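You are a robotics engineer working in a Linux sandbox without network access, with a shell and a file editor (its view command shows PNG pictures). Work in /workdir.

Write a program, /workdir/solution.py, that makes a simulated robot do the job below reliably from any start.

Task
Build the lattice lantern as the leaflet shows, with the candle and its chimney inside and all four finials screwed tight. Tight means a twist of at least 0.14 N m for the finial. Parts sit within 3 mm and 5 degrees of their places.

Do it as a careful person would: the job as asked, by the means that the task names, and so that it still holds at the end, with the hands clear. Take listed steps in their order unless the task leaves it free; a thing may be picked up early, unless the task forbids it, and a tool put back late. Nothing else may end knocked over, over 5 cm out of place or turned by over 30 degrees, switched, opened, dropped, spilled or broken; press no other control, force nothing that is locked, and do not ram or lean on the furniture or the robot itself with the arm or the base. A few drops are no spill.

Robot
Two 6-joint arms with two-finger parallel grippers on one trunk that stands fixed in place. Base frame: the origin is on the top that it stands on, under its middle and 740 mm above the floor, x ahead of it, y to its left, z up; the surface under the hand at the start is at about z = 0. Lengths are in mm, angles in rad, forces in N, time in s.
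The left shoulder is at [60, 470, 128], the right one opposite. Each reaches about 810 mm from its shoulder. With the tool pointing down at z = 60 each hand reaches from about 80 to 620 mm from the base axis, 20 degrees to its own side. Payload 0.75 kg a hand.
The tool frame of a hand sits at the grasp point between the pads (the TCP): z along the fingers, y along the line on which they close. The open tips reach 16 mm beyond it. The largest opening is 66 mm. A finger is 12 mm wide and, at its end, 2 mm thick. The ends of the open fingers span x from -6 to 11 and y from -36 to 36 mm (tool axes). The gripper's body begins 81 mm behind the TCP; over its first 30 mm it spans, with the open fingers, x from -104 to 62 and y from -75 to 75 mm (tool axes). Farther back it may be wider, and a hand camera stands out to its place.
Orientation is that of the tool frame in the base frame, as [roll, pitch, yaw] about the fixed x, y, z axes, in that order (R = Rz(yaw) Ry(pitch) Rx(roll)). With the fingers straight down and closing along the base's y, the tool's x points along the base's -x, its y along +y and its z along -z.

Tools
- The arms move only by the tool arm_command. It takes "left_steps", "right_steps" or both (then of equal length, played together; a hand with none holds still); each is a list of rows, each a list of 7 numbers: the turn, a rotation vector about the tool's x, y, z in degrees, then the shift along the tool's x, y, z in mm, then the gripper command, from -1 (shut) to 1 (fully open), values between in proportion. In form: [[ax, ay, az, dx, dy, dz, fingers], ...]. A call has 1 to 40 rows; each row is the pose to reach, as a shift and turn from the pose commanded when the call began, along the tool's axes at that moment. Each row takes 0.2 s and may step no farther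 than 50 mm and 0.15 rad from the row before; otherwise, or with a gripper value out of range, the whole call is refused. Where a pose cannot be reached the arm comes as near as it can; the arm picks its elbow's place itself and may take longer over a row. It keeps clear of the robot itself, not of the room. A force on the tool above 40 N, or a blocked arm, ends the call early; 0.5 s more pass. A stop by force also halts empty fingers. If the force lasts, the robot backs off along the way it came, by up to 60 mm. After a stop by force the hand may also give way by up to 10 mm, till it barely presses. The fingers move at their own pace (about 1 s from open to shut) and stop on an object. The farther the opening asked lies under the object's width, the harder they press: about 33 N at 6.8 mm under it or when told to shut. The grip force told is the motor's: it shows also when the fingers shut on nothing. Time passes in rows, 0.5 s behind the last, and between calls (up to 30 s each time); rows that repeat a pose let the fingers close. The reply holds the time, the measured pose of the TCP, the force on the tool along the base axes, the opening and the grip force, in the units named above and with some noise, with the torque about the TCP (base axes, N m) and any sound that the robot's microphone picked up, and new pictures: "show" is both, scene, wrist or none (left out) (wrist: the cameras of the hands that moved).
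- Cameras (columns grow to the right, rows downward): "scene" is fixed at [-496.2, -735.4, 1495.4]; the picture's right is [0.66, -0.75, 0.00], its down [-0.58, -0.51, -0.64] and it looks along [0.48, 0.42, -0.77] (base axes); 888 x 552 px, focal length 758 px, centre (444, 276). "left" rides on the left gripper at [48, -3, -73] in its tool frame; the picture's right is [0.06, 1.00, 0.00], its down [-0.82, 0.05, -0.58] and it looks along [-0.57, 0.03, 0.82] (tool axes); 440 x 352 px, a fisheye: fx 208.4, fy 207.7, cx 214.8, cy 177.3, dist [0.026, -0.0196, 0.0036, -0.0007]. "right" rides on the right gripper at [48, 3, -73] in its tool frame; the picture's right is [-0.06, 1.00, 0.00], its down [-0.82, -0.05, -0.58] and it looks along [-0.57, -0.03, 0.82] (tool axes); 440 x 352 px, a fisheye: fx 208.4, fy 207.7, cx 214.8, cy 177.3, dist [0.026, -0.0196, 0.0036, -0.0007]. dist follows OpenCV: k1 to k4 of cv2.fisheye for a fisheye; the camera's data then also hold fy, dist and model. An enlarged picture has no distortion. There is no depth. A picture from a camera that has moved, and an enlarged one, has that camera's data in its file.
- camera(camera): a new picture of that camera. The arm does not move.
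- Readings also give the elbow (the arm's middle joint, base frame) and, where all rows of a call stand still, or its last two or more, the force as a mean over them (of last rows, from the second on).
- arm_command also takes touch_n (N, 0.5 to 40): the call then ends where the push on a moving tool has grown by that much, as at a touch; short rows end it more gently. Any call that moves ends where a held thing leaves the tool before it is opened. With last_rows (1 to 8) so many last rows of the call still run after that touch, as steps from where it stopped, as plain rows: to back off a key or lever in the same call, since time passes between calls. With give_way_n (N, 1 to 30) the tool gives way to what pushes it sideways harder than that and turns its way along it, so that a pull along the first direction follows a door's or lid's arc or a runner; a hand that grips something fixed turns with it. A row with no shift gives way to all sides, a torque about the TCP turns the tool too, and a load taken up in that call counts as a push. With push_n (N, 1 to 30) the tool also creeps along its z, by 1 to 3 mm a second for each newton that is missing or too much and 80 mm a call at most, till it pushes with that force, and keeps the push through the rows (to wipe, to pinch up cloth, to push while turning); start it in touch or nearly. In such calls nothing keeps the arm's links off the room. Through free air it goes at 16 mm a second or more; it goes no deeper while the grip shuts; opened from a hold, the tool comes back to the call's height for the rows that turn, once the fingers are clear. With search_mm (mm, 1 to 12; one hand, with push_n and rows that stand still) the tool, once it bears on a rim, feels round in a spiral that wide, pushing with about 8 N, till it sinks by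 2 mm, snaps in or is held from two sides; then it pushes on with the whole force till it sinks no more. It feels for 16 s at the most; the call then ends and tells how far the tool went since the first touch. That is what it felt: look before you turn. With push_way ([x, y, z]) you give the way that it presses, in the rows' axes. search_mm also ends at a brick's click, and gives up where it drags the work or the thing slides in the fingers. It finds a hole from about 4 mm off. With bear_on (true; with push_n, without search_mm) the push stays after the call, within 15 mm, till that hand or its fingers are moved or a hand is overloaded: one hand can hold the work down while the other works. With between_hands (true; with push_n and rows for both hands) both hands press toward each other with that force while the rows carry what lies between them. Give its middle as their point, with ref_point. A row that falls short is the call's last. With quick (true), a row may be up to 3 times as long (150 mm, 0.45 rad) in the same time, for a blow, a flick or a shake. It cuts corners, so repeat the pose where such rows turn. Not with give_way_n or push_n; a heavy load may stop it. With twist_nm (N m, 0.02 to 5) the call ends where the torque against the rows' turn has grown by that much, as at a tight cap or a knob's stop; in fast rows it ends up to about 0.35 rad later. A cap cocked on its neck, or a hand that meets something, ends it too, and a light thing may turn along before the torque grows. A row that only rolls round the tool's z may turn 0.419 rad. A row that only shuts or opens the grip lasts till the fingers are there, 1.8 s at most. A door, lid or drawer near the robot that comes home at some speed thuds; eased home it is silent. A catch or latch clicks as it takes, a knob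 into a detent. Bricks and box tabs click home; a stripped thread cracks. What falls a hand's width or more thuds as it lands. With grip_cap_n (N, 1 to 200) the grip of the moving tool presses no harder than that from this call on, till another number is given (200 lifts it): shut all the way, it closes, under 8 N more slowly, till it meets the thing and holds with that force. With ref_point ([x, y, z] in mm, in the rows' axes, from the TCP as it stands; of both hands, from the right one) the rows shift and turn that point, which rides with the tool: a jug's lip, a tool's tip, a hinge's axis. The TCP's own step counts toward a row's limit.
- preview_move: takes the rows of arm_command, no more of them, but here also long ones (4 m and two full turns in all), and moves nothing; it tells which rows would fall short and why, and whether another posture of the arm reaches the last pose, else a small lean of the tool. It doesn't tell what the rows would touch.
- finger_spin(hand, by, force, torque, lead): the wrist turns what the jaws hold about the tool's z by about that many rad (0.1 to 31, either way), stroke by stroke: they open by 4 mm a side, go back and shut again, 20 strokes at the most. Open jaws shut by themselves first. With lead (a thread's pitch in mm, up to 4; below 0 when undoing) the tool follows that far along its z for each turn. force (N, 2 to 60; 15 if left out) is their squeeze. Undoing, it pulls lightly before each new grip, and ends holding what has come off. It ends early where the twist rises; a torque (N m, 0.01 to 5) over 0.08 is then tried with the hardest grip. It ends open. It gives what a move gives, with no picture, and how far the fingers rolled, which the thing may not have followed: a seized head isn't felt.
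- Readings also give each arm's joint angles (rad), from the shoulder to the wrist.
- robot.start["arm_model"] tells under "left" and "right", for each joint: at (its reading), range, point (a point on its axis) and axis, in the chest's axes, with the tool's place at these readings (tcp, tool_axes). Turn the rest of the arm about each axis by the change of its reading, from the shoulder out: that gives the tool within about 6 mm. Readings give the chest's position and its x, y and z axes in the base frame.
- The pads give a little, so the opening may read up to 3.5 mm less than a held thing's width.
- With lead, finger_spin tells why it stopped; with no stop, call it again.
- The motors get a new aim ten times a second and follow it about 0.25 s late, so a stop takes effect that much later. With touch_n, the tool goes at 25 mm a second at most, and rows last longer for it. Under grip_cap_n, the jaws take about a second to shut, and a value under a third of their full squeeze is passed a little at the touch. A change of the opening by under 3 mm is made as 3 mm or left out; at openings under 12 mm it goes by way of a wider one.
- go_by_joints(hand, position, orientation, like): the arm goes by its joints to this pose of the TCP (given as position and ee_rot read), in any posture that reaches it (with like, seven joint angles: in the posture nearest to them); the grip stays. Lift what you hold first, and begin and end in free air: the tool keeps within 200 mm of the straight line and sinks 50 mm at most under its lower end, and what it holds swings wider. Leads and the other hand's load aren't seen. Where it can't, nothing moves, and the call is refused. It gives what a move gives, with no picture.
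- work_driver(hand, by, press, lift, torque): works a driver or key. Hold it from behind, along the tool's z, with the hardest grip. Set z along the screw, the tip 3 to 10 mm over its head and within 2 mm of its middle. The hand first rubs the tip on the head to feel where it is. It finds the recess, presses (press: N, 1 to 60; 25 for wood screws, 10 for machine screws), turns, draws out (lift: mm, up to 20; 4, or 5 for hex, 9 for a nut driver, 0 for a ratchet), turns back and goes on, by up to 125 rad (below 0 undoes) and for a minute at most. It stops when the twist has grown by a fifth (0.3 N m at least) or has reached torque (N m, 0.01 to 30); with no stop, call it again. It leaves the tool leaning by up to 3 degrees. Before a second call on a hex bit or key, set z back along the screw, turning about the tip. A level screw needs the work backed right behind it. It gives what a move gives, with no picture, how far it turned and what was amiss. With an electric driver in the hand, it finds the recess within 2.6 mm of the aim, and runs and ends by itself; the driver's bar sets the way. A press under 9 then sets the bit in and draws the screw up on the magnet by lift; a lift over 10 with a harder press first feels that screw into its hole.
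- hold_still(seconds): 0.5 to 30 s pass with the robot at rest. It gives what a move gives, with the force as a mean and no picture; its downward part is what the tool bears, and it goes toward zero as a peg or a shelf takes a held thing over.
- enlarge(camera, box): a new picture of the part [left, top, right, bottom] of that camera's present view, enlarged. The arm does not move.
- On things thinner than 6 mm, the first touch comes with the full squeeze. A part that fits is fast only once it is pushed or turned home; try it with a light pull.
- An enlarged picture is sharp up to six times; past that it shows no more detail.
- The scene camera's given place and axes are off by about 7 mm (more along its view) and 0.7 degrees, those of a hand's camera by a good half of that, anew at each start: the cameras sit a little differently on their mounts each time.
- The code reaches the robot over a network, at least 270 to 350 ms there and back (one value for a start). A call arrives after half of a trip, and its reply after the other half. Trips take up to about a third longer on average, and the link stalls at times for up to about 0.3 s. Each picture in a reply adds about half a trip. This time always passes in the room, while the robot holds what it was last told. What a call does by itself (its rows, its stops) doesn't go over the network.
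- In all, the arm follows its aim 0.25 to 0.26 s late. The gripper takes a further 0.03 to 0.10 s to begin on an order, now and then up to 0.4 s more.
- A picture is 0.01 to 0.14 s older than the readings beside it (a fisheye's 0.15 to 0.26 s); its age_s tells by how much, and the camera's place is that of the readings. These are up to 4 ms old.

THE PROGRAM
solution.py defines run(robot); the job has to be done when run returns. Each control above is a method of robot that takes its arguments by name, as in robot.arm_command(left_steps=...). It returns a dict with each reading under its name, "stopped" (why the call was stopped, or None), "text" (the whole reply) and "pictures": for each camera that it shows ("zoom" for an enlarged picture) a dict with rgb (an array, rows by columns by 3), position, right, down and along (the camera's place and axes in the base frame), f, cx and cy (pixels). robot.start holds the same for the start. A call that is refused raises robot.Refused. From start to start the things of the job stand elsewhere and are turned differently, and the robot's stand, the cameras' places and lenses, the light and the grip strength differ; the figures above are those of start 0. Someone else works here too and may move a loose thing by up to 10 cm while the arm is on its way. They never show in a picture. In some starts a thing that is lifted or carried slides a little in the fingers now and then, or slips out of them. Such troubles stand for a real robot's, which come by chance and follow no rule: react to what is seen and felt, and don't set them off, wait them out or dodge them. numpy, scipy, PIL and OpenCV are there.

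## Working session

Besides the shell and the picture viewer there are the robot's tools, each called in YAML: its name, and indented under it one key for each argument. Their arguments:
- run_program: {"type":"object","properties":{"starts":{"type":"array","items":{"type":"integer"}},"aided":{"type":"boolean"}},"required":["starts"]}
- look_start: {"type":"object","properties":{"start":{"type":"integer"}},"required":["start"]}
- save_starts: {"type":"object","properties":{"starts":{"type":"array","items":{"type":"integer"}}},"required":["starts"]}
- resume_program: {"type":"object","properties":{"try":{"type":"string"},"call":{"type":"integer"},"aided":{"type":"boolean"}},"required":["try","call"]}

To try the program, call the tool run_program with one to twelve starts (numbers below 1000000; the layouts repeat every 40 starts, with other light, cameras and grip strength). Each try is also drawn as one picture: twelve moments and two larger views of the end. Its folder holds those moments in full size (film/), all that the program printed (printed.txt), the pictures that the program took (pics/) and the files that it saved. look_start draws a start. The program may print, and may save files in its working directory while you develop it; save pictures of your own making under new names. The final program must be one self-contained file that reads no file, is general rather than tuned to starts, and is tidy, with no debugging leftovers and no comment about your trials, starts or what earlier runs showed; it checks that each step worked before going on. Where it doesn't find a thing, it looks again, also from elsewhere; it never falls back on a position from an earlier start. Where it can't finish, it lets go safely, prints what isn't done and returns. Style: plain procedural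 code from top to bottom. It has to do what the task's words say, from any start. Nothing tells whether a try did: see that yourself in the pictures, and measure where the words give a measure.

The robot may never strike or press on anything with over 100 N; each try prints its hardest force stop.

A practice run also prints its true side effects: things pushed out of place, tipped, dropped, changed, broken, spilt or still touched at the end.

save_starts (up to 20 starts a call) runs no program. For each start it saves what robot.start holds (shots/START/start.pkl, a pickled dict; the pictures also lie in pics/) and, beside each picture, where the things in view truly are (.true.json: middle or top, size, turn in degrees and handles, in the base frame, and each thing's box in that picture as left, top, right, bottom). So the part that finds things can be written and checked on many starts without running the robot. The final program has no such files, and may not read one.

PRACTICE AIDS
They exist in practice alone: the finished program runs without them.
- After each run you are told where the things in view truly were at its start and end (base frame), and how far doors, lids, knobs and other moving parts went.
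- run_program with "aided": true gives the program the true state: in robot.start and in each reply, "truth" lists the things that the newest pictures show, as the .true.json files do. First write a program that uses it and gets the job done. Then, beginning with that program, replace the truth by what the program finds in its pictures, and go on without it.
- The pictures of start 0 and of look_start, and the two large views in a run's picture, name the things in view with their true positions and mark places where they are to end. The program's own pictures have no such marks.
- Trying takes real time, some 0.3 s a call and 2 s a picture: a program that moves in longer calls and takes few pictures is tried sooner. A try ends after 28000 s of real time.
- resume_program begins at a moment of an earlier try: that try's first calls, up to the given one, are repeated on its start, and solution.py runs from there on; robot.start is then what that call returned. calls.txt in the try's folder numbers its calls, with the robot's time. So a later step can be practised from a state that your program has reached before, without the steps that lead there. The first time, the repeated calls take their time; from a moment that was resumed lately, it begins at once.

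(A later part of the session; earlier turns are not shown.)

```bash
cd /workdir && cat src/c_vision.py
```

```text
# ---------------------------------------------------------------- pictures and the fitting of shapes to them

def camera_pose(picture):
    axes = np.array([picture["right"], picture["down"], picture["along"]], float).T
    return pose(picture["position"], Rotation.from_matrix(axes).as_matrix())


def make_view(picture, T):
    """A picture without distortion, ready for the search for edges; T is where its camera is believed to be."""
    rgb = cv2.GaussianBlur(np.asarray(picture["rgb"], np.float32), (0, 0), 0.7)
    return {"T": T, "f": picture["f"], "centre": np.array([picture["cx"], picture["cy"]]) - 0.5, "rgb": rgb,
            "gradients": {}, "maps": {}, "robot": []}


def gradients(view, glass):
    """How the picture changes along its rows and its columns; glass shows by its green tint more than by its shade."""
    if glass not in view["gradients"]:
        image = view["rgb"]
        if glass:
            red, green, _ = cv2.split(cv2.GaussianBlur(image, (0, 0), 0.8))
            image = np.dstack([0.3 * image, 3200 * (green - red) / (green + red + 40)])
        view["gradients"][glass] = [cv2.Sobel(image, -1, *order, scale=0.125) for order in ((1, 0), (0, 1))]
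    return view["gradients"][glass]


def project(view, points):
    local = apply(inverse(view["T"]), points)
    return view["centre"] + view["f"] * local[..., :2] / np.maximum(local[..., 2:], 1.0)


def rays(view, pixels):
    flat = (np.asarray(pixels, float) - view["centre"]) / view["f"]
    return unit(np.concatenate([flat, np.ones_like(flat[..., :1])], -1) @ view["T"][:3, :3].T)


def inside(view, pixels, margin=3):
    return np.all((pixels > margin) & (pixels < np.array(view["rgb"].shape[1::-1]) - 1 - margin), -1)


def sample(image, pixels):
    pixels = pixels.astype(np.float32)
    return cv2.remap(image, pixels[..., 0], pixels[..., 1], cv2.INTER_LINEAR, borderMode=cv2.BORDER_CONSTANT)


def contour(thing, eye):
    """Points on the edges and on the outline of a thing as seen from eye, with the direction of the edge at each."""
    form = SHAPES[thing["kind"]]
    ex, ey, ez = apply(inverse(thing["T"]), eye)
    points, ways = [form["points"]], [form["ways"]]
    for x, y, r0, z0, r1, z1 in form["cones"]:
        cosine = (r0 + (r1 - r0) / (z1 - z0) * (ez - z0)) / (np.hypot(ex - x, ey - y) + 1e-6)
        for sign in (-1, 1) if abs(cosine) < 0.95 else ():
            angle = np.arctan2(ey - y, ex - x) + sign * np.arccos(cosine)
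            a, b = [np.array([x + r * np.cos(angle), y + r * np.sin(angle), z]) for r, z in ((r0, z0), (r1, z1))]
            points.append(along(a, b, form["spacing"]))
            ways.append(np.tile(unit(b - a), (len(points[-1]), 1)))
    return apply(thing["T"], np.vstack(points)), np.vstack(ways) @ thing["T"][:3, :3].T


def hidden(eye, points, things):
    """Which of the points the things hide from eye."""
    covered = np.zeros(len(points), bool)
    for thing in [thing for thing in things if thing["kind"] not in ("chimney", "unknown")]:
        back = inverse(thing["T"])
        start = apply(back, eye)
        sight = apply(back, points) - start
        ways = unit(sight)
        for body in SHAPES[thing["kind"]]["solids"]:
            to_middle = body["middle"][:3] - start
            near = np.flatnonzero(~covered & (to_middle @ to_middle - (ways @ to_middle) ** 2 < body["radius"] ** 2))
            if len(near):
                outside = body["planes"] @ np.r_[start, 1] + thing.get("shrink", 0.5)
                slope = sight[near] @ body["planes"][:, :3].T
                crossing = -outside / np.where(np.abs(slope) < 1e-9, 1e-9, slope)
                enter = np.where(slope < 0, crossing, 0).max(1)
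                leave = np.where(slope >= 0, crossing, 1).min(1)
                covered[near] = np.maximum(enter, 22 / length(sight[near])) < np.minimum(leave, 1)
    return covered


def find_edges(view, thing, things, reach):
    """Look across the thing's visible contour, reach mm either way, for the strongest edges that run along it."""
    eye = view["T"][:3, 3]
    points, ways = contour(thing, eye)
    pixels = project(view, points)
    local = apply(inverse(view["T"]), points)
    keep = inside(view, pixels) & (local[:, 2] > 15) & (np.abs(np.sum(unit(points - eye) * ways, 1)) < 0.99)
    keep[keep] = ~hidden(eye, points[keep], things + view["robot"])
    if keep.sum() < 4:
        return None
    points, ways, pixels, local = points[keep], ways[keep], pixels[keep], local[keep]
    stride = project(view, points + 0.1 * ways) - pixels
    tangent = unit(stride)
    normal = tangent[:, ::-1] * (1, -1)
    slope = np.c_[normal, -np.sum(normal * local[:, :2], 1) / local[:, 2]] * view["f"] / local[:, 2:]
    scale = length(slope)
    span = int(np.clip(reach * np.percentile(scale, 80), 4, 70))
    strip = pixels[:, None] + np.arange(-span, span + 1)[:, None] * normal[:, None]
    dx, dy = [sum(sample(image, strip + k * tangent[:, None]) for k in (-2, 0, 2)) / 3
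              for image in gradients(view, thing["kind"] == "chimney")]
    across = length(dx * normal[:, None, :1] + dy * normal[:, None, 1:])
    clean = np.maximum(across - 1.5 * length(dx * tangent[:, None, :1] + dy * tangent[:, None, 1:]) - 0.7, 0)
    strength = clean / (clean + 2.5 + 0.04 * sample(view["rgb"], strip).mean(2))
    before, here, after = across[:, :-2], across[:, 1:-1], across[:, 2:]
    strength = strength[:, 1:-1] * ((here > before) & (here >= after))
    offset = np.arange(1 - span, span) + np.clip((after - before) / (2 * np.abs(2 * here - before - after) + 1e-6), -1, 1)
    best = np.argsort(-strength, 1)[:, :6]
    return {"view": view, "thing": thing, "points": points, "slope": slope @ view["T"][:3, :3].T, "scale": scale,
            "offset": np.take_along_axis(offset, best, 1), "strength": np.take_along_axis(strength, best, 1),
            "weight": np.minimum(1, length(stride) * 10 * SHAPES[thing["kind"]]["spacing"] / 4)}


def freedom(members, spread, about=None, axes=None):
    """Things or views that may move as one: by about spread (three shifts, three turns), round the point about."""
    basis = np.kron(np.eye(2), np.eye(3) if axes is None else axes) * np.array(spread, float)
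    basis = basis[:, np.flatnonzero(spread)]
    return {"members": members, "basis": basis, "moved": np.zeros(basis.shape[1]),
            "about": np.array(members[0]["T"][:3, 3] if about is None else about, float)}


def edge_slopes(edges, free):
    """How far, in pixels, each contour point goes across its edge for each of the free motions."""
    sign = sum((member is edges["thing"]) - (member is edges["view"]) for member in free["members"])
    return sign * np.c_[edges["slope"], np.cross(edges["points"] - free["about"], edges["slope"])] @ free["basis"]


def match(steps, slopes, offset, strength, blur):
    """For each trial step and contour point: how well an edge matches it, and where that edge is."""
    score = strength * np.exp(-0.5 * ((offset - (steps @ slopes.T)[..., None]) / blur[:, None]) ** 2)
    return score.max(2), offset[np.arange(len(offset)), score.argmax(2)]


def fit(views, targets, things, frees, reaches=(6, 2.5, 1.5)):
    """Move what is free till the targets' contours lie on edges in the views. Gives the share that does, 0 to 1."""
    things = things + [t for t in targets if not any(t is other for other in things)]
    random = np.random.default_rng(0)
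    for stage, reach in enumerate(reaches):
        found = [e for e in (find_edges(v, t, things, reach) for v in views for t in targets) if e]
        if not found:
            return 0.0
        offset, strength, weight, scale = [np.concatenate([e[key] for e in found])
                                           for key in ("offset", "strength", "weight", "scale")]
        slopes = np.vstack([np.hstack([edge_slopes(e, free) for free in frees]) for e in found])
        moved = np.concatenate([free["moved"] for free in frees])
        sharp = np.hypot(0.7, 0.25 * scale)
        steps = np.zeros((1, len(moved)))
        if stage == 0 and reach > 3:
            few = slice(None, None, 1 + len(weight) // 300)
            trials = random.normal(size=(1200, len(moved))) * random.uniform(0.4, 1.3, (1200, 1))
            blur = np.hypot(sharp, 0.1 * reach * scale)[few]
            scores = match(trials, slopes[few], offset[few], strength[few], blur)[0] @ weight[few]
            steps = np.vstack([steps, trials[np.argsort(-scores)[:24]]])
        for blur in np.array([0.2, 0.15, 0.1, 0.07, 0.04, 0.02, 0, 0]) * reach:
            score, goal = match(steps, slopes, offset, strength, np.hypot(sharp, blur * scale))
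            pull = slopes.T * (score * weight / (2 * np.hypot(sharp, blur * scale)) ** 2)[:, None]
            stiffness = pull @ slopes + np.eye(len(moved))
            steps = np.linalg.solve(stiffness, pull @ goal[..., None] - moved[:, None])[..., 0]
        score = match(steps, slopes, offset, strength, 1.3 * sharp)[0] * weight
        best = np.argmax(score.sum(1) / weight.sum() - 0.002 * length(steps + moved) ** 2)
        doubt, first = np.linalg.inv(stiffness[best]), 0
        for free in frees:
            own = slice(first, first + len(free["moved"]))
            step = free["basis"] @ steps[best, own]
            motion = nudged(pose(free["about"]), step) @ pose(-free["about"])
            for member in free["members"]:
                member["T"] = motion @ member["T"]
            free.update(moved=free["moved"] + steps[best, own], about=free["about"] + step[:3],
                        doubt=np.sqrt(np.diag(free["basis"] @ doubt[own, own] @ free["basis"].T)))
            first = own.stop
    for item in views + targets:
        mine = np.concatenate([[item is e["view"] or item is e["thing"]] * len(e["weight"]) for e in found])
        item["seen"] = weight[mine].sum()
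        item["support"] = score[best, mine].sum() / (item["seen"] + 3)
    return score[best].sum() / (weight.sum() + 3)
```

```bash
cd /workdir && cat src/d_arm.py src/e_look.py
```

```text
# ---------------------------------------------------------------- what the program knows, and the arms' geometry

CELL = {}
ARMS = {}
THINGS = []
SHOULDERS = {hand: shift(60, 470 * SIDE[hand], 128) for hand in HANDS}
LIMITS = np.array([[-2.6, -1.5, 0.6, -2.8, 0.25, -2.95], [2.6, 1.1, 2.85, 2.8, 2.15, 2.95]])
LEVERS = np.array([550, 550, 450, 250, 250, 120])


class Setback(Exception):
    """A step did not work out as planned."""


def links(joints):
    """The poses of the upper arm, the forearm and the tool, as seen from the shoulder."""
    upper = turn(z=joints[0]) @ turn(y=joints[1])
    fore = upper @ shift(59.55, 0, 300) @ turn(y=joints[2] - np.pi / 2) @ turn(x=joints[3])
    return upper, fore, fore @ shift(300) @ turn(y=joints[4] + np.pi / 2) @ turn(z=joints[5]) @ shift(z=199.8)


def joints_for(T):
    """The joint angles that bring the tool to T, as seen from the shoulder."""
    x, y, z = T[:3, 3] - 199.8 * T[:3, 2]
    bend = np.arccos(np.clip((x * x + y * y + z * z - 305.85 ** 2 - 300 ** 2) / (2 * 305.85 * 300), -1, 1))
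    rise = np.arctan2(np.hypot(x, y), z) - np.arctan2(300 * np.sin(bend), 305.85 + 300 * np.cos(bend))
    wrist = turn(y=np.pi / 2 - rise - bend) @ turn(z=-np.arctan2(y, x)) @ T
    return np.array([np.arctan2(y, x), rise - 0.19595, bend + 0.19595, np.arctan2(wrist[1, 2], -wrist[2, 2]),
                     np.arccos(np.clip(wrist[0, 2], -1, 1)), np.arctan2(wrist[0, 1], -wrist[0, 0])])


def tool_pose(hand, joints=None):
    arm = ARMS[hand]
    return arm["stand"] @ links((arm["joints"] if joints is None else joints) + arm["zero"])[2]


def reach(hand, T, slack=0.0):
    """The joint readings at which the tool truly is at T, or None where it cannot get there."""
    joints = joints_for(inverse(ARMS[hand]["stand"]) @ T) - ARMS[hand]["zero"]
    slack = slack * np.array([1, 1, 3, 2, 0.5, 1.3])
    return joints if np.all((joints > LIMITS[0] - slack) & (joints < LIMITS[1] + slack)) else None


def posture(hand, T):
    joints = reach(hand, T, 0.1)
    if joints is None:
        raise Setback(f"the {hand} hand does not reach that far")
    return joints


def arm_parts(hand, joints=None, width=None):
    arm = ARMS[hand]
    upper, fore, tool = [arm["stand"] @ T for T in links((arm["joints"] if joints is None else joints) + arm["zero"])]
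    width = width or max(arm["width"], arm["opening"])
    return [{"kind": "upper arm", "T": upper}, {"kind": "forearm", "T": fore}, {"kind": "hand", "T": tool},
            {"kind": "finger+", "T": tool @ shift(y=width / 2)}, {"kind": "finger-", "T": tool @ shift(y=-width / 2)}]


def moving_parts(hand, joints=None):
    """The forearm, the hand and what it holds."""
    arm, parts = ARMS[hand], arm_parts(hand, joints)[1:]
    return parts + ([{"kind": arm["held"]["kind"], "T": parts[1]["T"] @ arm["grasp"]}] if arm["held"] else [])


def all_but(*left_out):
    return [thing for thing in THINGS if not any(thing is other for other in left_out)]


# ---------------------------------------------------------------- clearance and routes

def bodies(things):
    """The solids of the things where they stand, gathered for gap()."""
    found = [(body, thing["T"], inverse(thing["T"])) for thing in things for body in SHAPES[thing["kind"]]["solids"]]
    planes = [body["planes"] @ back for body, _, back in found]
    return {"planes": planes, "all planes": np.vstack(planes), "firsts": np.cumsum([0] + [len(p) for p in planes[:-1]]),
            "points": [body["points"] @ T.T for body, T, _ in found],
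            "middles": np.array([T @ body["middle"] for body, T, _ in found]),
            "radii": np.array([body["radius"] for body, _, _ in found])}


def gap(things, obstacles, enough=30.0):
    """The clearance between things and obstacles, up to enough; below zero where they overlap."""
    for thing in things:
        for body in SHAPES[thing["kind"]]["solids"]:
            middle = thing["T"] @ body["middle"]
            apart = np.maximum(np.maximum.reduceat(obstacles["all planes"] @ middle, obstacles["firsts"]),
                               length(obstacles["middles"] - middle) - obstacles["radii"])
            near = np.flatnonzero(apart - body["radius"] < enough)
            if len(near):
                points, planes = thing["T"] @ body["points"].T, body["planes"] @ inverse(thing["T"])
            for k in near:
                enough = min(enough, (obstacles["planes"][k] @ points).max(0).min(),
                             (planes @ obstacles["points"][k].T).max(0).min())
    return enough


def between(start, goal, stride):
    return np.linspace(start, goal, 2 + int(length((goal - start) * LEVERS) / stride))[1:]


def route(hand, goal):
    """Postures that lead the arm, and what it holds, round everything else to the posture goal."""
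    ends = [ARMS[hand]["joints"], goal]
    obstacles = bodies(all_but(ARMS[hand]["held"]) + arm_parts(OTHER[hand]))
    room = [gap(moving_parts(hand, end), obstacles) - 3 for end in ends]

    def clear(a, b):
        for joints in between(a, b, 20)[::-1]:
            needed = min([20] + [r + 0.12 * length((joints - end) * LEVERS) for r, end in zip(room, ends)])
            if gap(moving_parts(hand, joints), obstacles, needed) < needed:
                return False
        return True

    random = np.random.default_rng(CELL["calls"])
    trees = [[[end]] for end in ends]
    for attempt in range(900):
        spread = min(1.0, 0.1 + attempt / 100) * random.uniform(0.2, 1)
        via = ends[0] + np.clip(random.uniform(-0.4, 1.4), 0, 1) * (goal - ends[0])
        via = np.clip(via + spread * random.normal([0, -0.5, -0.1, 0, 0, 0], [0.3, 0.3, 0.3, 0.4, 0.4, 0.6]), *LIMITS)
        via, joined = via if attempt else goal, []
        for tree in trees:
            branch = min(tree, key=lambda path: length((path[-1] - via) * LEVERS))
            if clear(branch[-1], via):
                tree.append(branch + [via])
                joined.append(tree[-1])
        if len(joined) == 2:
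            rest, path = joined[0][1:] + joined[1][-2::-1], [ends[0]]
            while rest:
                k = next(k for k in reversed(range(len(rest))) if k == 0 or clear(path[-1], rest[k]))
                path, rest = path + [rest[k]], rest[k + 1:]
            return path[1:]
    raise Setback(f"no free way for the {hand} arm")


# ---------------------------------------------------------------- moving the arms

def take_readings(reply):
    CELL["calls"] += 1
    for hand, arm in ARMS.items():
        arm["read"] = pose(reply[f"{hand}_position"], Rotation.from_euler("xyz", reply[f"{hand}_ee_rot"]).as_matrix())
        arm.update(joints=joints_for(inverse(SHOULDERS[hand]) @ arm["read"]), width=reply[f"{hand}_width"],
                   twist=-arm["read"][:3, 2] @ reply[f"{hand}_wrist_torque"])
        if arm["held"]:
            arm["held"]["T"] = tool_pose(hand) @ arm["grasp"]
    return reply


def fix_command(hand):
    """Give the arm an absolute pose, since rows count from the commanded pose and that is not reported."""
    arm = ARMS[hand]
    arm["command"] = shift(z=6) @ arm["read"]
    try:
        take_readings(CELL["robot"].go_by_joints(
            hand=hand, position=arm["command"][:3, 3].tolist(),
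            orientation=Rotation.from_matrix(arm["command"][:3, :3]).as_euler("xyz").tolist()))
        arm["adrift"] = False
    except CELL["robot"].Refused:
        arm["command"] = arm["read"]


def lead_of(hand):
    """How far the joints' commands lie ahead of their readings."""
    return joints_for(inverse(SHOULDERS[hand]) @ ARMS[hand]["command"]) - ARMS[hand]["joints"]


def friction(joints):
    """The leads at which the joints begin to move backwards and forwards."""
    radius = length(apply(links(joints)[2], (0, 0, -140))[:2])
    return np.array([[-3, -8 - 0.08 * radius, -15, -5, -7, -4], [3, -3, 3, 5, 2, 4]]) / 1000


def commands_for(hand, path):
    """The poses to command for a path of postures: each leads by as much as the joints' friction holds back."""
    last, poses = ARMS[hand]["joints"], []
    lead = np.clip(lead_of(hand), *friction(last) + np.outer([-1, 1], [0.004, 0.008, 0.008, 0.01, 0.008, 0.008]))
    for joints in path:
        step, last = joints - last, joints
        missing = np.where(step < 0, *friction(joints)) - lead
        most = np.abs(step) * np.where(missing * step > 0, [0.5, 3, 0.6, 0.3, 0.3, 0.3], 0.2)
        lead = lead + np.clip(missing, -most, most)
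        poses.append(SHOULDERS[hand] @ links(joints + lead)[2])
    return poses


def send(hand, poses, **options):
    """Command the poses row by row; a stop on the way is a setback."""
    arm = ARMS[hand]
    arm["parked"] = False
    for batch in [poses[first:first + 40] for first in range(0, len(poses), 40)]:
        steps = [difference(inverse(arm["command"]) @ T, np.eye(4)) for T in batch]
        rows = [np.r_[np.degrees(step[3:]), step[:3], arm["opening"] / 33 - 1].tolist() for step in steps]
        reply = take_readings(CELL["robot"].arm_command(**{f"{hand}_steps": rows}, **options))
        if reply["stopped"] or any("out of reach" in key for key in reply):
            arm.update(command=arm["read"], adrift=True)
            raise Setback(reply["stopped"] or f"the {hand} arm fell short")
        arm["command"] = batch[-1]


def follow(hand, path, stride=45):
    rows = [joints for a, b in zip([ARMS[hand]["joints"]] + path, path) for joints in
            np.linspace(a, b, 2 + int(max(length((b - a) * LEVERS) / stride, np.abs(b - a).max() / 0.12)))[1:]]
    poses = [ARMS[hand]["command"]]
    for T in commands_for(hand, rows):
        step = difference(T, poses[-1])
        count = 1 + int(max(length(step[:3]) / 49, length(step[3:]) / 0.148))
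        poses += [nudged(poses[-1], step * k / count) for k in range(1, count + 1)]
    send(hand, poses[1:])


def travel(hand, goal):
    """Go to a posture by a free way, and slow down at the end."""
    if ARMS[hand]["adrift"]:
        fix_command(hand)
    path = [ARMS[hand]["joints"]] + route(hand, goal)
    follow(hand, path[1:-1] + list(between(path[-2], goal, 10)[-3:]) + [goal])


def park(hand):
    arm = ARMS[hand]
    if not arm["parked"]:
        travel(hand, np.array([-0.1 * SIDE[hand], -0.6, 1.65, 0, 1.5, np.clip(arm["joints"][5], -1.6, 1.6)]))
        arm.update(parked=True, opening=arm["opening"] if arm["held"] else 66.0)


def park_both():
    for hand in sorted(HANDS, key=lambda hand: -ARMS[hand]["read"][2, 3]):
        park(hand)


def move_straight(hand, T, stride=15):
    start = tool_pose(hand)
    step = difference(T, start)
    count = 1 + int(length(step[:3]) / stride + length(step[3:]) / 0.1)
    follow(hand, [posture(hand, nudged(start, step * k / count)) for k in range(1, count + 1)], 70)


def set_fingers(hand, opening, force=200):
    ARMS[hand]["opening"] = float(np.clip(opening, 0, 66))
    send(hand, [ARMS[hand]["command"]] * 3, grip_cap_n=force)


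def servo(hand, T, point, gain=0.7):
    """One small step of the tool towards T that cares most for where point (tool frame) lies sideways."""
    joints, offset = ARMS[hand]["joints"], pose(point)
    here = tool_pose(hand) @ offset
    care = np.array([1, 1, 0.5, 50, 50, 50])
    slopes = np.array([difference(tool_pose(hand, joints + 1e-3 * e) @ offset, here) * 1e3 * care for e in np.eye(6)]).T
    error = difference(T @ offset, here) * care
    step = np.linalg.solve(slopes.T @ slopes + 25 * np.eye(6), slopes.T @ error)
    if -0.025 < step[1] < 0:  # the shoulder does not rise by so little: the other joints make up for it
        step = np.linalg.solve(slopes.T @ slopes + np.diag([25, 1e9, 25, 25, 25, 25]), slopes.T @ error)
    follow(hand, [joints + gain * step])


# ---------------------------------------------------------------- taking pictures

def camera_place(camera, joints=None):
    return CELL["scene"] if camera == "scene" else tool_pose(camera, joints) @ ARMS[camera]["mount"]


def lens_pixels(camera, T, points):
    """Where the points lie in a camera's whole picture, and which of them are in it."""
    lens, local = CELL["lenses"][camera], apply(inverse(T), points)
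    angle = np.arctan2(length(local[:, :2]), local[:, 2])
    if camera == "scene":
        radius = np.tan(angle)
    else:
        radius = angle * np.polyval([*lens["dist"][::-1], 1], angle ** 2)
    pixels = (lens["cx"], lens["cy"]) + lens["f"] * radius[:, None] * unit(local[:, :2])
    return pixels, (angle < 0.95) & np.all((pixels > 0) & (pixels < lens["rgb"].shape[1::-1]), 1)


def robot_parts():
    return [dict(part, shrink=-1.0) for hand in HANDS for part in arm_parts(hand)]


def snap(camera, points):
    """An enlarged picture round the points, as a list with one view, or with none where the camera misses them."""
    T, size = camera_place(camera), np.array(CELL["lenses"][camera]["rgb"].shape[1::-1])
    pixels, within = lens_pixels(camera, T, points)
    if not within.any():
        return []
    low, high = np.clip(pixels.min(0), 0, size), np.clip(pixels.max(0), 0, size)
    half = np.maximum((high - low) / 2, size[1] / 12)
    middle = np.clip((low + high) / 2, half, size - half)
    reply = CELL["robot"].enlarge(camera=camera, box=np.r_[middle - half, middle + half].round(1).tolist())
    CELL["calls"] += 1
    return [dict(make_view(reply["pictures"]["zoom"], T), robot=robot_parts(), camera=camera,
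                 believed=T, focus=np.mean(points, 0), range=length(np.mean(points, 0) - T[:3, 3]))]


def look_at(points, cameras):
    return [view for camera in cameras for view in snap(camera, points)]


def ball(centre, radius):
    return np.asarray(centre) + radius * unit(np.mgrid[-1:2, -1:2, -1:2].reshape(3, -1).T)


def middle_of(thing):
    corners = SHAPES[thing["kind"]]["corners"]
    return apply(thing["T"], (corners.min(0) + corners.max(0)) / 2)


def around(thing, margin):
    """Points that enclose a thing with a margin."""
    corners = apply(thing["T"], SHAPES[thing["kind"]]["corners"])
    return np.vstack([corners + margin * unit(corners - middle_of(thing)), middle_of(thing)])


def viewpoints(hand, target, distances, elevations, count=400):
    """Random postures from which the hand's camera sees target past its fingertips."""
    random = np.random.default_rng(CELL["calls"])
    for _ in range(count):
        T = (pose(target) @ turn(z=random.uniform(-np.pi, np.pi)) @ turn(y=np.pi / 2 + random.uniform(*elevations))
             @ turn(z=random.uniform(-np.pi, np.pi)) @ shift(z=-random.uniform(*distances)) @ turn(y=0.15)
             @ pose(-ARMS[hand]["mount"][:3, 3]))
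        joints = reach(hand, T, -0.05)
        if joints is not None and abs(joints[3]) < 1.7:
            yield joints


def comfort(joints):
    """Zero for a posture well within the arm's reach, and less near its limits."""
    return -30 * max(0, 1.0 - joints[2]) - 15 * max(0, 0.6 - joints[4]) - abs(joints[3]) ** 2 - 0.3 * abs(joints[5])


def watch(hand, focus, postures, distances=(150, 330), elevations=(0.3, 0.9)):
    """Bring an idle hand to where it has a free sight of the focus, clear of the other arm in these postures."""
    if ARMS[hand]["opening"] < 66:
        park(hand)
    other = [part for joints in postures for part in moving_parts(OTHER[hand], joints)]
    obstacles, sights = bodies(THINGS + other), all_but(ARMS[OTHER[hand]]["held"]) + other[:4]
    first = unit((camera_place(OTHER[hand], postures[0])[:3, 3] - focus)[:2])

    def worth(joints):
        eye = camera_place(hand, joints)[:3, 3]
        room = gap(moving_parts(hand, joints), obstacles, 45)
        return (min(room - 45, 5 * (room - 30)) / 10 - 6 * hidden(eye, ball(focus, 25), sights).mean()
                + comfort(joints) / 3 - 2 * (unit((eye - focus)[:2]) @ first) ** 2 - length(eye - focus) / 60)

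    travel(hand, max(viewpoints(hand, focus, distances, elevations, 1000), key=worth, default=ARMS[hand]["joints"]))


# ---------------------------------------------------------------- calibration of arms and cameras on the lantern's base

ERRORS = np.r_[[7] * 3, [0.01] * 3, 0, 0.01, 0.01, 0.035, 0.035, 0.035, [4] * 3, [0.006] * 3]


def sighting(view, thing):
    """The camera's pose from a fitted thing, with a weight that tells how sure each part of that pose is."""
    edges = find_edges(view, thing, [thing], 1.5)
    slopes = edge_slopes(edges, freedom([view], [1] * 6, axes=thing["T"][:3, :3]))
    score = match(np.zeros((1, 6)), slopes, edges["offset"], edges["strength"], np.hypot(0.7, 0.25 * edges["scale"]))[0]
    doubt = np.linalg.inv(slopes.T * score * edges["weight"] @ slopes + 1e-3 * np.eye(6))
    doubt = 2 * doubt + np.diag([0.2] * 3 + [0.0007] * 3) ** 2
    return {"T": inverse(thing["T"]) @ view["T"], "weight": np.linalg.cholesky(np.linalg.inv(doubt)).T,
            "hand": view["camera"], "joints": ARMS[view["camera"]]["joints"], "of": thing["kind"]}


def adjust(sightings):
    """Find the base's place and each arm's stand, joint zeros and camera mount from the sightings that agree."""
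    base = CELL["base"]
    guess = base["T"]

    def misfit(x):
        base["T"] = nudged(guess, np.array([40 * x[0], 40 * x[1], 0, 0, 0, 0.1 * x[2]]))
        for (hand, arm), errors in zip(ARMS.items(), x[3:].reshape(2, -1) * ERRORS):
            arm.update(stand=nudged(SHOULDERS[hand], errors[:6]), zero=errors[6:12],
                       mount=nudged(arm["given mount"], errors[12:]))
        expected = [inverse(base["T"]) @ camera_place(s["hand"], s["joints"]) if s["of"] == "base"
                    else ARMS[s["hand"]]["mount"] for s in sightings]
        return np.concatenate([x] + [s["weight"] @ difference(s["T"], T) for s, T in zip(sightings, expected)])

    while sightings:
        best = least_squares(misfit, np.zeros(3 + 2 * len(ERRORS)), x_scale=100, ftol=1e-3).x
        misfits = length(misfit(best)[len(best):].reshape(-1, 6))
        if misfits.max() < 9:
            break
        sightings = [s for s, miss in zip(sightings, misfits) if miss < misfits.max()]
    return sightings


def calibrate():
    """Look at the base and at the fingertips from several postures, since the readings are millimetres off."""
    base, sightings = CELL["base"], []
    for hand in HANDS:
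        obstacles = bodies(THINGS + arm_parts(OTHER[hand]))
        choices = [joints for joints in viewpoints(hand, middle_of(base), (280, 380), (0.8, 1.5), 1500)
                   if gap(moving_parts(hand, joints), obstacles) >= 30]
        chosen = [min(choices, key=lambda joints: length(joints[3:] - (0, 1.3, 0)))]
        for _ in range(6):
            chosen.append(max(choices, key=lambda joints: length((chosen - joints) * (2, 1, 1, 1, 1.5, 0.8)).min()))
        for joints in sorted(chosen, key=lambda joints: joints[5]):
            travel(hand, joints)
            rough = sum(s["hand"] == hand and s["of"] == "base" for s in sightings) < 2
            for view in snap(hand, around(base, 40 if rough else 12)):
                if rough:
                    fit([view], [base], [], [freedom([view], [12, 12, 8, 0.035, 0.035, 0.035])], (45, 12, 4))
                if fit([view], [base], [], [freedom([view], [4, 4, 4, 0.025, 0.025, 0.025], middle_of(base))],
                       (12, 4, 2, 1.5)) > 0.35:
                    sightings.append(sighting(view, base))
            tips = {"kind": "finger tips", "T": tool_pose(hand)}
            for view in snap(hand, apply(tips["T"], block(-10, 20, -48, 48, 0, 20))) if rough else []:
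                view["robot"] = []
                if fit([view], [tips], [], [freedom([view], [4, 4, 4, 0.005, 0.005, 0.005])], (12, 3, 1.5)) > 0.45:
                    sightings.append(sighting(view, tips))
            agreed = adjust(sightings)
        if sum(s["hand"] == hand for s in agreed) < 5:
            raise Setback(f"the {hand} camera did not make out the base")
        park(hand)
    for view in snap("scene", around(base, 45)):
        fit([view], [base], [], [freedom([view], [15, 15, 15, 0.012, 0.012, 0.012], middle_of(base))], (45, 10, 3))
        fit([view], [base], [], [freedom([view], [8, 8, 8, 0.01, 0.01, 0.01], middle_of(base))], (20, 6, 2, 1.5))
        CELL["scene"] = view["T"]
```

```bash
cd /workdir && cat src/f_search.py src/g_grasp.py
```

```text
# ---------------------------------------------------------------- finding things

WORK_AREA = np.array([[50.0, -550.0], [570.0, 420.0]])
UNKNOWN = {"kind": "unknown", "T": np.eye(4)}
COUNTS = {"frame": 1, "hood": 1, "panel": 4, "post": 4, "cup": 1, "candle": 1, "chimney": 1, "finial": 4}
RESTS = {  # the ways a thing can rest: its lean in degrees, the turn after which it looks the same, steps in that turn
    "base": [(0, 90, 24)], "frame": [(0, 90, 24)], "hood": [(0, 90, 15)], "cup": [(0, 360, 1)],
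    "candle": [(0, 360, 1), (90, 180, 18)], "chimney": [(0, 360, 1), (90, 180, 24)],
    "post": [(0, 90, 6), (90, 180, 36)], "panel": [(0, 180, 30), (90, 180, 36)],
    "finial": [(0, 360, 1), (102, 360, 20), (140, 360, 12)]}


def ground(points):
    """The height of the table, or of the board where that lies under the points."""
    if "board" not in CELL:
        return np.full(len(points), 12.0)
    local = (points[:, :2] - CELL["board"]["T"][:2, 3]) @ CELL["board"]["T"][:2, :2]
    return 12.0 * np.all(np.abs(local) < SHAPES["board"]["corners"].max(0)[:2], 1)


def edge_maps(view, known, glass):
    """For eight directions, how much each pixel speaks for an edge; zero on known things and in a wide border."""
    size = 1 + 2 * max(1, round(1.3 * view["f"] / view["range"]))
    if glass not in view["maps"]:
        maps, floor, (dx, dy) = [], 2.5 + 0.04 * view["rgb"].mean(2), gradients(view, glass)
        for angle in np.arange(8) * np.pi / 8:
            cos, sin = float(np.cos(angle)), float(np.sin(angle))
            clean = np.maximum(length(dx * sin - dy * cos) - 1.5 * length(dx * cos + dy * sin) - 0.7, 0)
            maps.append(cv2.blur(cv2.dilate(clean / (clean + floor), np.ones((size, size))), (3, 3)))
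        clutter = cv2.blur(np.mean(maps, 0), (3 * size, 3 * size))
        view["maps"][glass] = (100 * (maps - 0.6 * clutter) - 15).astype(np.int8)
    free = np.ones(view["rgb"].shape[:2], np.uint8)
    for thing in known + view["robot"]:
        for body in SHAPES[thing["kind"]]["solids"]:
            points = apply(thing["T"], body["points"][:, :3])
            points = points[apply(inverse(view["T"]), points)[:, 2] > 20]
            if len(points) > 2 and points[:, 2].max() > 14 and thing["kind"] != "unknown":
                hull = cv2.convexHull(project(view, points).round().astype(np.int32))
                cv2.polylines(cv2.fillConvexPoly(free, hull, 0), [hull], True, 0, size + 2)
    return np.pad(view["maps"][glass] * (free > 0), ((0, 0), (300, 300), (300, 300)))


def evidence(view, maps, thing, places):
    """How much the view speaks for the thing, as it is turned, with its middle at each of the nearby places."""
    eye, total = view["T"][:3, 3], np.zeros(len(places))
    pixels = project(view, places)
    within = inside(view, pixels, -30)
    if within.any():
        points, ways = contour(thing, eye)
        few = np.arange(0, len(points), 1 + len(points) // 130)
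        few = few[~hidden(eye, points[few], [thing])]
        offsets = project(view, points[few])
        strides = project(view, points[few] + ways[few]) - offsets
        bins = np.round(np.arctan2(strides[:, 1], strides[:, 0]) * 8 / np.pi).astype(int) % 8
        offsets = np.clip(offsets - project(view, middle_of(thing)), -265, 265).round().astype(int)
        row = np.array([1, maps.shape[2]])
        index = ((pixels[within].round().astype(int) + 300) @ row)[:, None] + (offsets @ row + bins * maps[0].size)
        total[within] = maps.take(index).sum(1) / (100 * len(few) + 1)
    return total


def resting_turns(kind):
    return [turn(z=np.radians((k - steps // 2) * period / steps)) @ turn(x=np.radians(lean))
            for lean, period, steps in RESTS[kind] for k in range(steps)]


def search(kind, views, known, centres, turns, pitch):
    """Poses of a thing that rests near one of the centres in one of the turns, the likeliest first."""
    maps, found = [edge_maps(view, known, kind == "chimney") for view in views], []
    grid = np.mgrid[-12 * pitch:12.5 * pitch:pitch, -12 * pitch:12.5 * pitch:pitch, 0:13:6].reshape(3, -1).T
    span = np.ptp(SHAPES[kind]["corners"], axis=0).max() / 2
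    for places in [grid + (x, y, 0.0) for x, y in centres]:
        levels = [ground(places + corner) for corner in square(span, 0)]
        places = places[(places[:, 2] >= np.min(levels, 0)) & (places[:, 2] <= np.max(levels, 0))]
        for R in turns:
            centred = pose(-middle_of({"kind": kind, "T": R})) @ R
            middles = places - UP * apply(centred, SHAPES[kind]["corners"])[:, 2].min()
            thing = {"kind": kind, "T": pose(middles.mean(0)) @ centred}
            scores = sum(evidence(view, edges, thing, middles) for view, edges in zip(views, maps))
            for _ in range(2):
                best = scores.argmax()
                found.append({"kind": kind, "T": pose(middles[best]) @ centred, "score": scores[best]})
                scores[length(middles - middles[best]) < 18] = -9
    return sorted(found, key=lambda guess: -guess["score"])


def distinct(guesses, count, apart):
    """The first few guesses whose bottoms or middles lie apart from those of all earlier ones."""
    chosen = []
    for guess in guesses:
        if len(chosen) < count and all(length(middle_of(guess) - middle_of(other)) > apart for other in chosen):
            chosen.append(guess)
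    return chosen


def patches(area):
    xs, ys = [(low + high) / 2 + 100 * (np.arange(n) - (n - 1) / 2) for low, high in np.transpose(area)
              for n in [np.ceil((high - low) / 100)]]
    return [(x, y) for x in xs for y in ys]


def unsure(views):
    """Leave the views the small error that calibration does not take away."""
    return [freedom([view], [0.4] * 3 + [0.0015] * 3, view["focus"]) for view in views]


def refit(views, targets, frees, reaches, left_out=None):
    """Fit the targets among all known things, and leave the views where they were believed to be."""
    support = fit(views, targets, all_but(left_out), frees + unsure(views), reaches)
    for view in views:
        view["T"] = view["believed"]
    return support


def pin_down(guess, views):
    """The best fitting pose close to a guess, also among poses that lean over the board's edge."""
    kind, centre, random = guess["kind"], middle_of(guess), np.random.default_rng(CELL["calls"])
    views = [view for view in views if inside(view, project(view, centre), -20)]
    turns = resting_turns(kind) + [pose(axes=guess["T"][:3, :3])]
    if np.ptp(ground(around(guess, 8))) > 0:
        most = 0.9 if kind == "finial" else 0.4
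        turns += [turn(*np.eye(3)[k % 2] * random.uniform(-most, most)) @ turns[random.integers(len(turns))]
                  for k in range(6 * len(turns) + 20)]
    guesses = search(kind, views, all_but(guess), [centre[:2]], turns, 1.2)[:5]
    for thing in guesses:
        free = freedom([thing], [1.5, 1.5, 1.5, 0.04, 0.04, 0.08], middle_of(thing))
        thing["support"] = refit(views, [thing], [free], (3, 2, 1.5), guess)
    return max(guesses, key=lambda thing: thing["support"])


def end_for_end(thing):
    return thing["T"] @ shift(z=SHAPES[thing["kind"]]["corners"][:, 2].max()) @ turn(x=np.pi)


def inspect(guess, views):
    """Look at a guess from close by; on a lying candle, also for the end that has the wick."""
    hand = "left" if middle_of(guess)[1] > 0 else "right"
    park(OTHER[hand])
    watch(hand, middle_of(guess), [ARMS[OTHER[hand]]["joints"]], (280, 420), (0.8, 1.5))
    close = snap(hand, around(guess, 30))
    thing = pin_down(guess, close + views)
    if thing["kind"] == "candle" and lean_of(thing["T"]) > 1:
        wicks = [{"kind": "wick", "T": T, "candle": T} for T in (thing["T"], end_for_end(thing))]
        for wick in wicks:
            wick["support"] = fit(close + views, [wick], [thing], [freedom([wick], [0.7, 0.7, 0, 0, 0, 0])], (2,))
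        log('WICK', [w['support'] for w in wicks])
        thing["T"] = max(wicks, key=lambda wick: wick["support"])["candle"]
    return thing


def missing(kind):
    return COUNTS[kind] - sum(thing["kind"] == kind for thing in THINGS)


def identify(kind, views, area):
    """Add to the known things those of a kind that the views show within the area."""
    guesses = search(kind, views, THINGS, patches(area), resting_turns(kind), 4)
    guesses = [pin_down(guess, views) for guess in distinct(guesses, missing(kind) + (6 if kind == "finial" else 3), 18)]
    for thing in sorted(guesses, key=lambda guess: -guess["support"]):
        others = bodies([other for other in THINGS if other["kind"] in ("base", *COUNTS)])
        if missing(kind) and thing["support"] > 0.2 and gap([thing], others) > -4:
            first = thing
            if thing["support"] < 0.5 or lean_of(thing["T"]) > 1:
                thing = inspect(thing, views)
            log('ID', kind, middle_of(thing).round(), 'lean %d s %.2f -> %.2f' % (np.degrees(lean_of(thing['T'])), first['support'], thing['support']))
            if thing["support"] > 0.42 and gap([thing], others) > -4:
                THINGS.append(thing)


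def find_board(views):
    boards = [{"kind": "board", "T": shift(*CELL["base"]["T"][:2, 3] + (x, y))} for x in (-20, -80, 40) for y in (0, -60, 60)]
    for board in boards:
        board["support"] = fit(views, [board], THINGS, [freedom([board], [15, 15, 0, 0, 0, 0.015])], (35, 8, 3))
        if board["support"] > 0.35:
            break
    CELL["board"] = max(boards, key=lambda board: board.get("support", 0))
    THINGS.append(CELL["board"])


def look_down(hand, target):
    choices = viewpoints(hand, target, (380, 420), (1.0, 1.5), 1500)
    travel(hand, min(choices, key=lambda joints: abs(joints[5]) + abs(joints[3]) + 3 * tool_pose(hand, joints)[2, 2]))


def find_base():
    for hand in HANDS:
        look_down(hand, (340, 0, 0))
        for view in snap(hand, block(200, 500, -160, 160, 0, 100)):
            guesses = distinct(search("base", [view], [], patches([[200, -200], [500, 200]]), resting_turns("base"), 4), 3, 12)
            for base in guesses:
                base["support"] = fit([view], [base], [], [freedom([base], [4, 4, 10, 0.04, 0.04, 0.04])], (22, 8, 3, 2))
            base = max(guesses, key=lambda guess: guess["support"])
            if base["support"] > 0.45:
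                CELL["base"] = {"kind": "base", "T": shift(*base["T"][:2, 3], 12) @ turn(z=yaw_of(base["T"]))}
                return
        park(hand)
    raise Setback("the lantern's base is not to be seen")


def survey(area):
    """Pictures of an area, from the fixed camera and from the hands."""
    xs, ys = [np.linspace(low, high, 1 + int(np.ceil((high - low) / 270))) for low, high in np.transpose(area)]
    strips = [[block(a - 15, b + 15, c - 15, d + 15, 0, 60) for a, b in zip(xs, xs[1:])] for c, d in zip(ys, ys[1:])]
    park_both()
    views = [view for strip in strips for tile in strip for view in snap("scene", tile)]
    for strip in strips:
        hand = "left" if np.mean(strip, (0, 1))[1] > 0 else "right"
        park(OTHER[hand])
        look_down(hand, np.mean(strip, (0, 1)))
        views += [view for tile in strip for view in snap(hand, tile)]
    return views


def look_for(kinds, areas):
    """Search one area after the other, with the hands kept high, till no thing of these kinds is missing."""
    park_both()
    THINGS[:] = all_but(UNKNOWN) + [UNKNOWN]
    try:
        for area in areas:
            views = survey(area) if any(map(missing, kinds)) else []
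            if "board" not in CELL:
                find_board(views)
            for kind in filter(missing, kinds):
                identify(kind, views, area)
    finally:
        THINGS[:] = all_but(UNKNOWN)


def find_again(thing):
    """Search for a thing that has been moved or has fallen, first near the place where it last was."""
    if "seat" in thing:
        del thing.pop("seat")["part"]
    THINGS[:] = all_but(thing)
    centre = np.clip(middle_of(thing)[:2], WORK_AREA[0] + 100, WORK_AREA[1] - 100)
    look_for([thing["kind"]], [(centre - 130, centre + 130), WORK_AREA])


# ---------------------------------------------------------------- choosing grasps

PAD = np.array([3.0, 0.0, 10.0])
LIFT = 45.0


def pinches(width, spots, tilts, twist=0):
    """Poses of the tool in a part's own axes: the pads at a spot, the hand tilted from the part's top by so many degrees."""
    return [{"width": width, "tilt": tilt, "merit": -0.04 * abs(tilt - 15) - 0.1 * abs(twist),
             "grip": pose(spot) @ turn(y=np.pi + np.radians(tilt)) @ turn(z=np.radians(twist)) @ pose(-PAD)}
            for spot in spots for tilt in tilts]


PARTS = {  # the grip force, the equal turns round the part's axis, the lean in degrees from which it rights itself
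    kind: {"squeeze": squeeze, "turns": turns, "rocks": rocks, "pinches": ways} for kind, squeeze, turns, rocks, ways in (
        ("rod", 33, 24, 0, pinches(5, [(0, 0, 142)], range(-20, 31, 10))),
        ("cup", 20, 24, 0, pinches(60, [(0, 0, 12)], range(-30, 41, 10))),
        ("candle", 15, 24, 8, pinches(32, [(0, 0, 49)], range(-110, 111, 10))),
        ("chimney", 15, 24, 0, pinches(52, [(0, 0, 92)], range(-110, 111, 10))),
        ("post", 33, 4, 0, pinches(22, [(0, 0, 115)], [-90, *range(-65, 66, 5), 90])),
        ("panel", 33, 2, 0, pinches(5, [(x, 0, 112) for x in (0, -25, 25)], range(-70, 71, 10))),
        ("frame", 33, 4, 0, pinches(30, [(0, 52, 7.5), (0, -52, 7.5)], range(-30, 31, 10))),
        ("hood", 25, 4, 0, pinches(23, [(0, 0, 42)], range(-30, 41, 10))),
        ("finial", 25, 24, 24, pinches(21, [(-3, 0, 9)], [0]) + pinches(21, [(1, 0, 9)], [30, 60, 70])
         + pinches(21, [(-1, 0, 9)], [-30, -60, -70]) + pinches(21, [(0, 0, 6)], [100, 130, 160, -100, -130, -160])
         + pinches(30, [(0, 0, 15)], [95, -95], 90)))}


def surroundings(*left_out):
    """The solids of everything else, and of the loose things alone."""
    others = all_but(*left_out)
    return bodies(others), bodies([thing for thing in others if thing["kind"] not in ("room", "board")])


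def merit(hand, tool, heights, opening, solids):
    """How good it is to move the hand straight up or down through these heights above the pose tool."""
    postures = [reach(hand, shift(z=height) @ tool) for height in heights] if abs(tool[2, 1]) < 0.3 else [None]
    if any(joints is None for joints in postures) or np.ptp(postures, axis=0).max() > 1.2:
        return -np.inf
    room = 20.0
    for joints in postures:
        parts = arm_parts(hand, joints, opening)
        room = min(gap(parts[1:3], solids[0], room), gap(parts[3:], solids[1], room) + 3)
        if room < 4 or gap(parts[3:], solids[0], 0) < 0:
            return -np.inf
    return 12 * np.log(room / 20) + min(map(comfort, postures)) - 100 * tool[2, 1] ** 2


def best_turn(way, grip, T, heights, spare, solids):
    """Of the poses in which a thing at T looks the same, the one that suits the grip best, with its merit."""
    turns = PARTS[way["thing"]["kind"]]["turns"]
    level = np.arctan2(T[2, 1], T[2, 0]) if turns > 4 else 0
    poses = [T @ turn(z=level + 2 * np.pi * k / turns) for k in range(turns)]
    merits = [merit(way["hand"], S @ grip, heights, min(66, way["width"] + spare), solids) for S in poses]
    return max(merits), poses[np.argmax(merits)]


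def ranked(plans):
    return sorted([plan for plan in plans if plan["merit"] > -np.inf], key=lambda plan: -plan["merit"])


def takings(thing, solids, tilts=(0, 180), hands=HANDS):
    """The ways to take a thing where it is, the best first. Lying posts and chimneys have no upper end."""
    kind, poses, found = thing["kind"], [thing["T"]], []
    if kind in ("post", "chimney") and lean_of(thing["T"]) > 1:
        poses.append(end_for_end(thing))
    for hand, pinch, T in product(hands, PARTS[kind]["pinches"], poses):
        if tilts[0] <= abs(pinch["tilt"]) <= tilts[1]:
            way = dict(pinch, hand=hand, thing=thing)
            worth, start = best_turn(way, pinch["grip"], T, (0, LIFT / 2, LIFT), 14, solids)
            found.append(dict(way, merit=pinch["merit"] + worth, start=start))
    return ranked(found)


def moves(ways, goal, solids, hover=LIFT, drops=(0,), rocks=0):
    """The ways that also serve to lower the thing to goal from hover mm above, and let it go some drop higher."""
    found = []
    for way, drop in product(ways, drops):
        lean = np.clip(np.radians(abs(way["tilt"]) - 38) - lean_of(goal), 0, np.radians(rocks))
        rock, raised = turn(y=-np.sign(way["tilt"]) * lean), shift(z=way["width"] / 2 * np.sin(lean) * (1 + lean_of(goal)))
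        worth, end = best_turn(way, rock @ way["grip"], raised @ goal, np.linspace(drop, hover, 4), 8, solids)
        found.append(dict(way, merit=way["merit"] + worth - 0.4 * drop, end=end @ rock, drop=drop))
    return ranked(found)


def free_spots(thing, radius, solids, hands):
    """Level places out of the lantern's way with room for a thing, those at the easiest reach of the hands first."""
    spots, random = [], np.random.default_rng(CELL["calls"])
    for x, y in random.uniform((105, -480), (470, 380), (500, 2)):
        levels = ground(np.array(square(radius + 12, 0, x, y)))
        if np.ptp(levels) == 0 and np.abs((x, y) - HOME).max() > 115 + radius:
            T = shift(x, y, levels[0])
            if gap([{"kind": "finial", "T": T}], solids[1], radius + 25) >= radius + 25:
                spots.append(T)
    return sorted(spots, key=lambda T: max(abs(length((T - SHOULDERS[hand])[:2, 3]) - 380) for hand in hands))


def moves_aside(thing, hands, lying=False):
    """Ways to stand or lay a thing on a free spot from which one of the hands can take it on."""
    kind, solids, found = thing["kind"], surroundings(thing), []
    ways, corners = takings(thing, solids, (0, 180 if lying else 90)), SHAPES[kind]["corners"]
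    ways = [way for hand in HANDS for way in [way for way in ways if way["hand"] == hand][:5]]
    lean = turn(y=np.radians(RESTS[kind][int(lying)][0]))
    rest = pose(-middle_of({"kind": kind, "T": lean}) * (1, 1, 0) - UP * apply(lean, corners)[:, 2].min()) @ lean
    for hand in hands if ways else ():
        shared = [hand] if any(way["hand"] == hand for way in ways) else HANDS
        for count, spot in enumerate(free_spots(thing, length(apply(rest, corners)[:, :2]).max(), solids, shared)[:80]):
            if count < 12 or not found:
                goal = spot @ turn(z=np.arctan2(*(SHOULDERS[hand] - spot)[1::-1, 3])) @ rest
                for onward in takings({"kind": kind, "T": goal}, solids, (60, 60) if lying else (0, 0), [hand])[:1]:
                    found += [dict(plan, merit=plan["merit"] + onward["merit"])
                              for plan in moves(ways, goal, solids, rocks=0 if lying else PARTS[kind]["rocks"])]
    return ranked(found)
```

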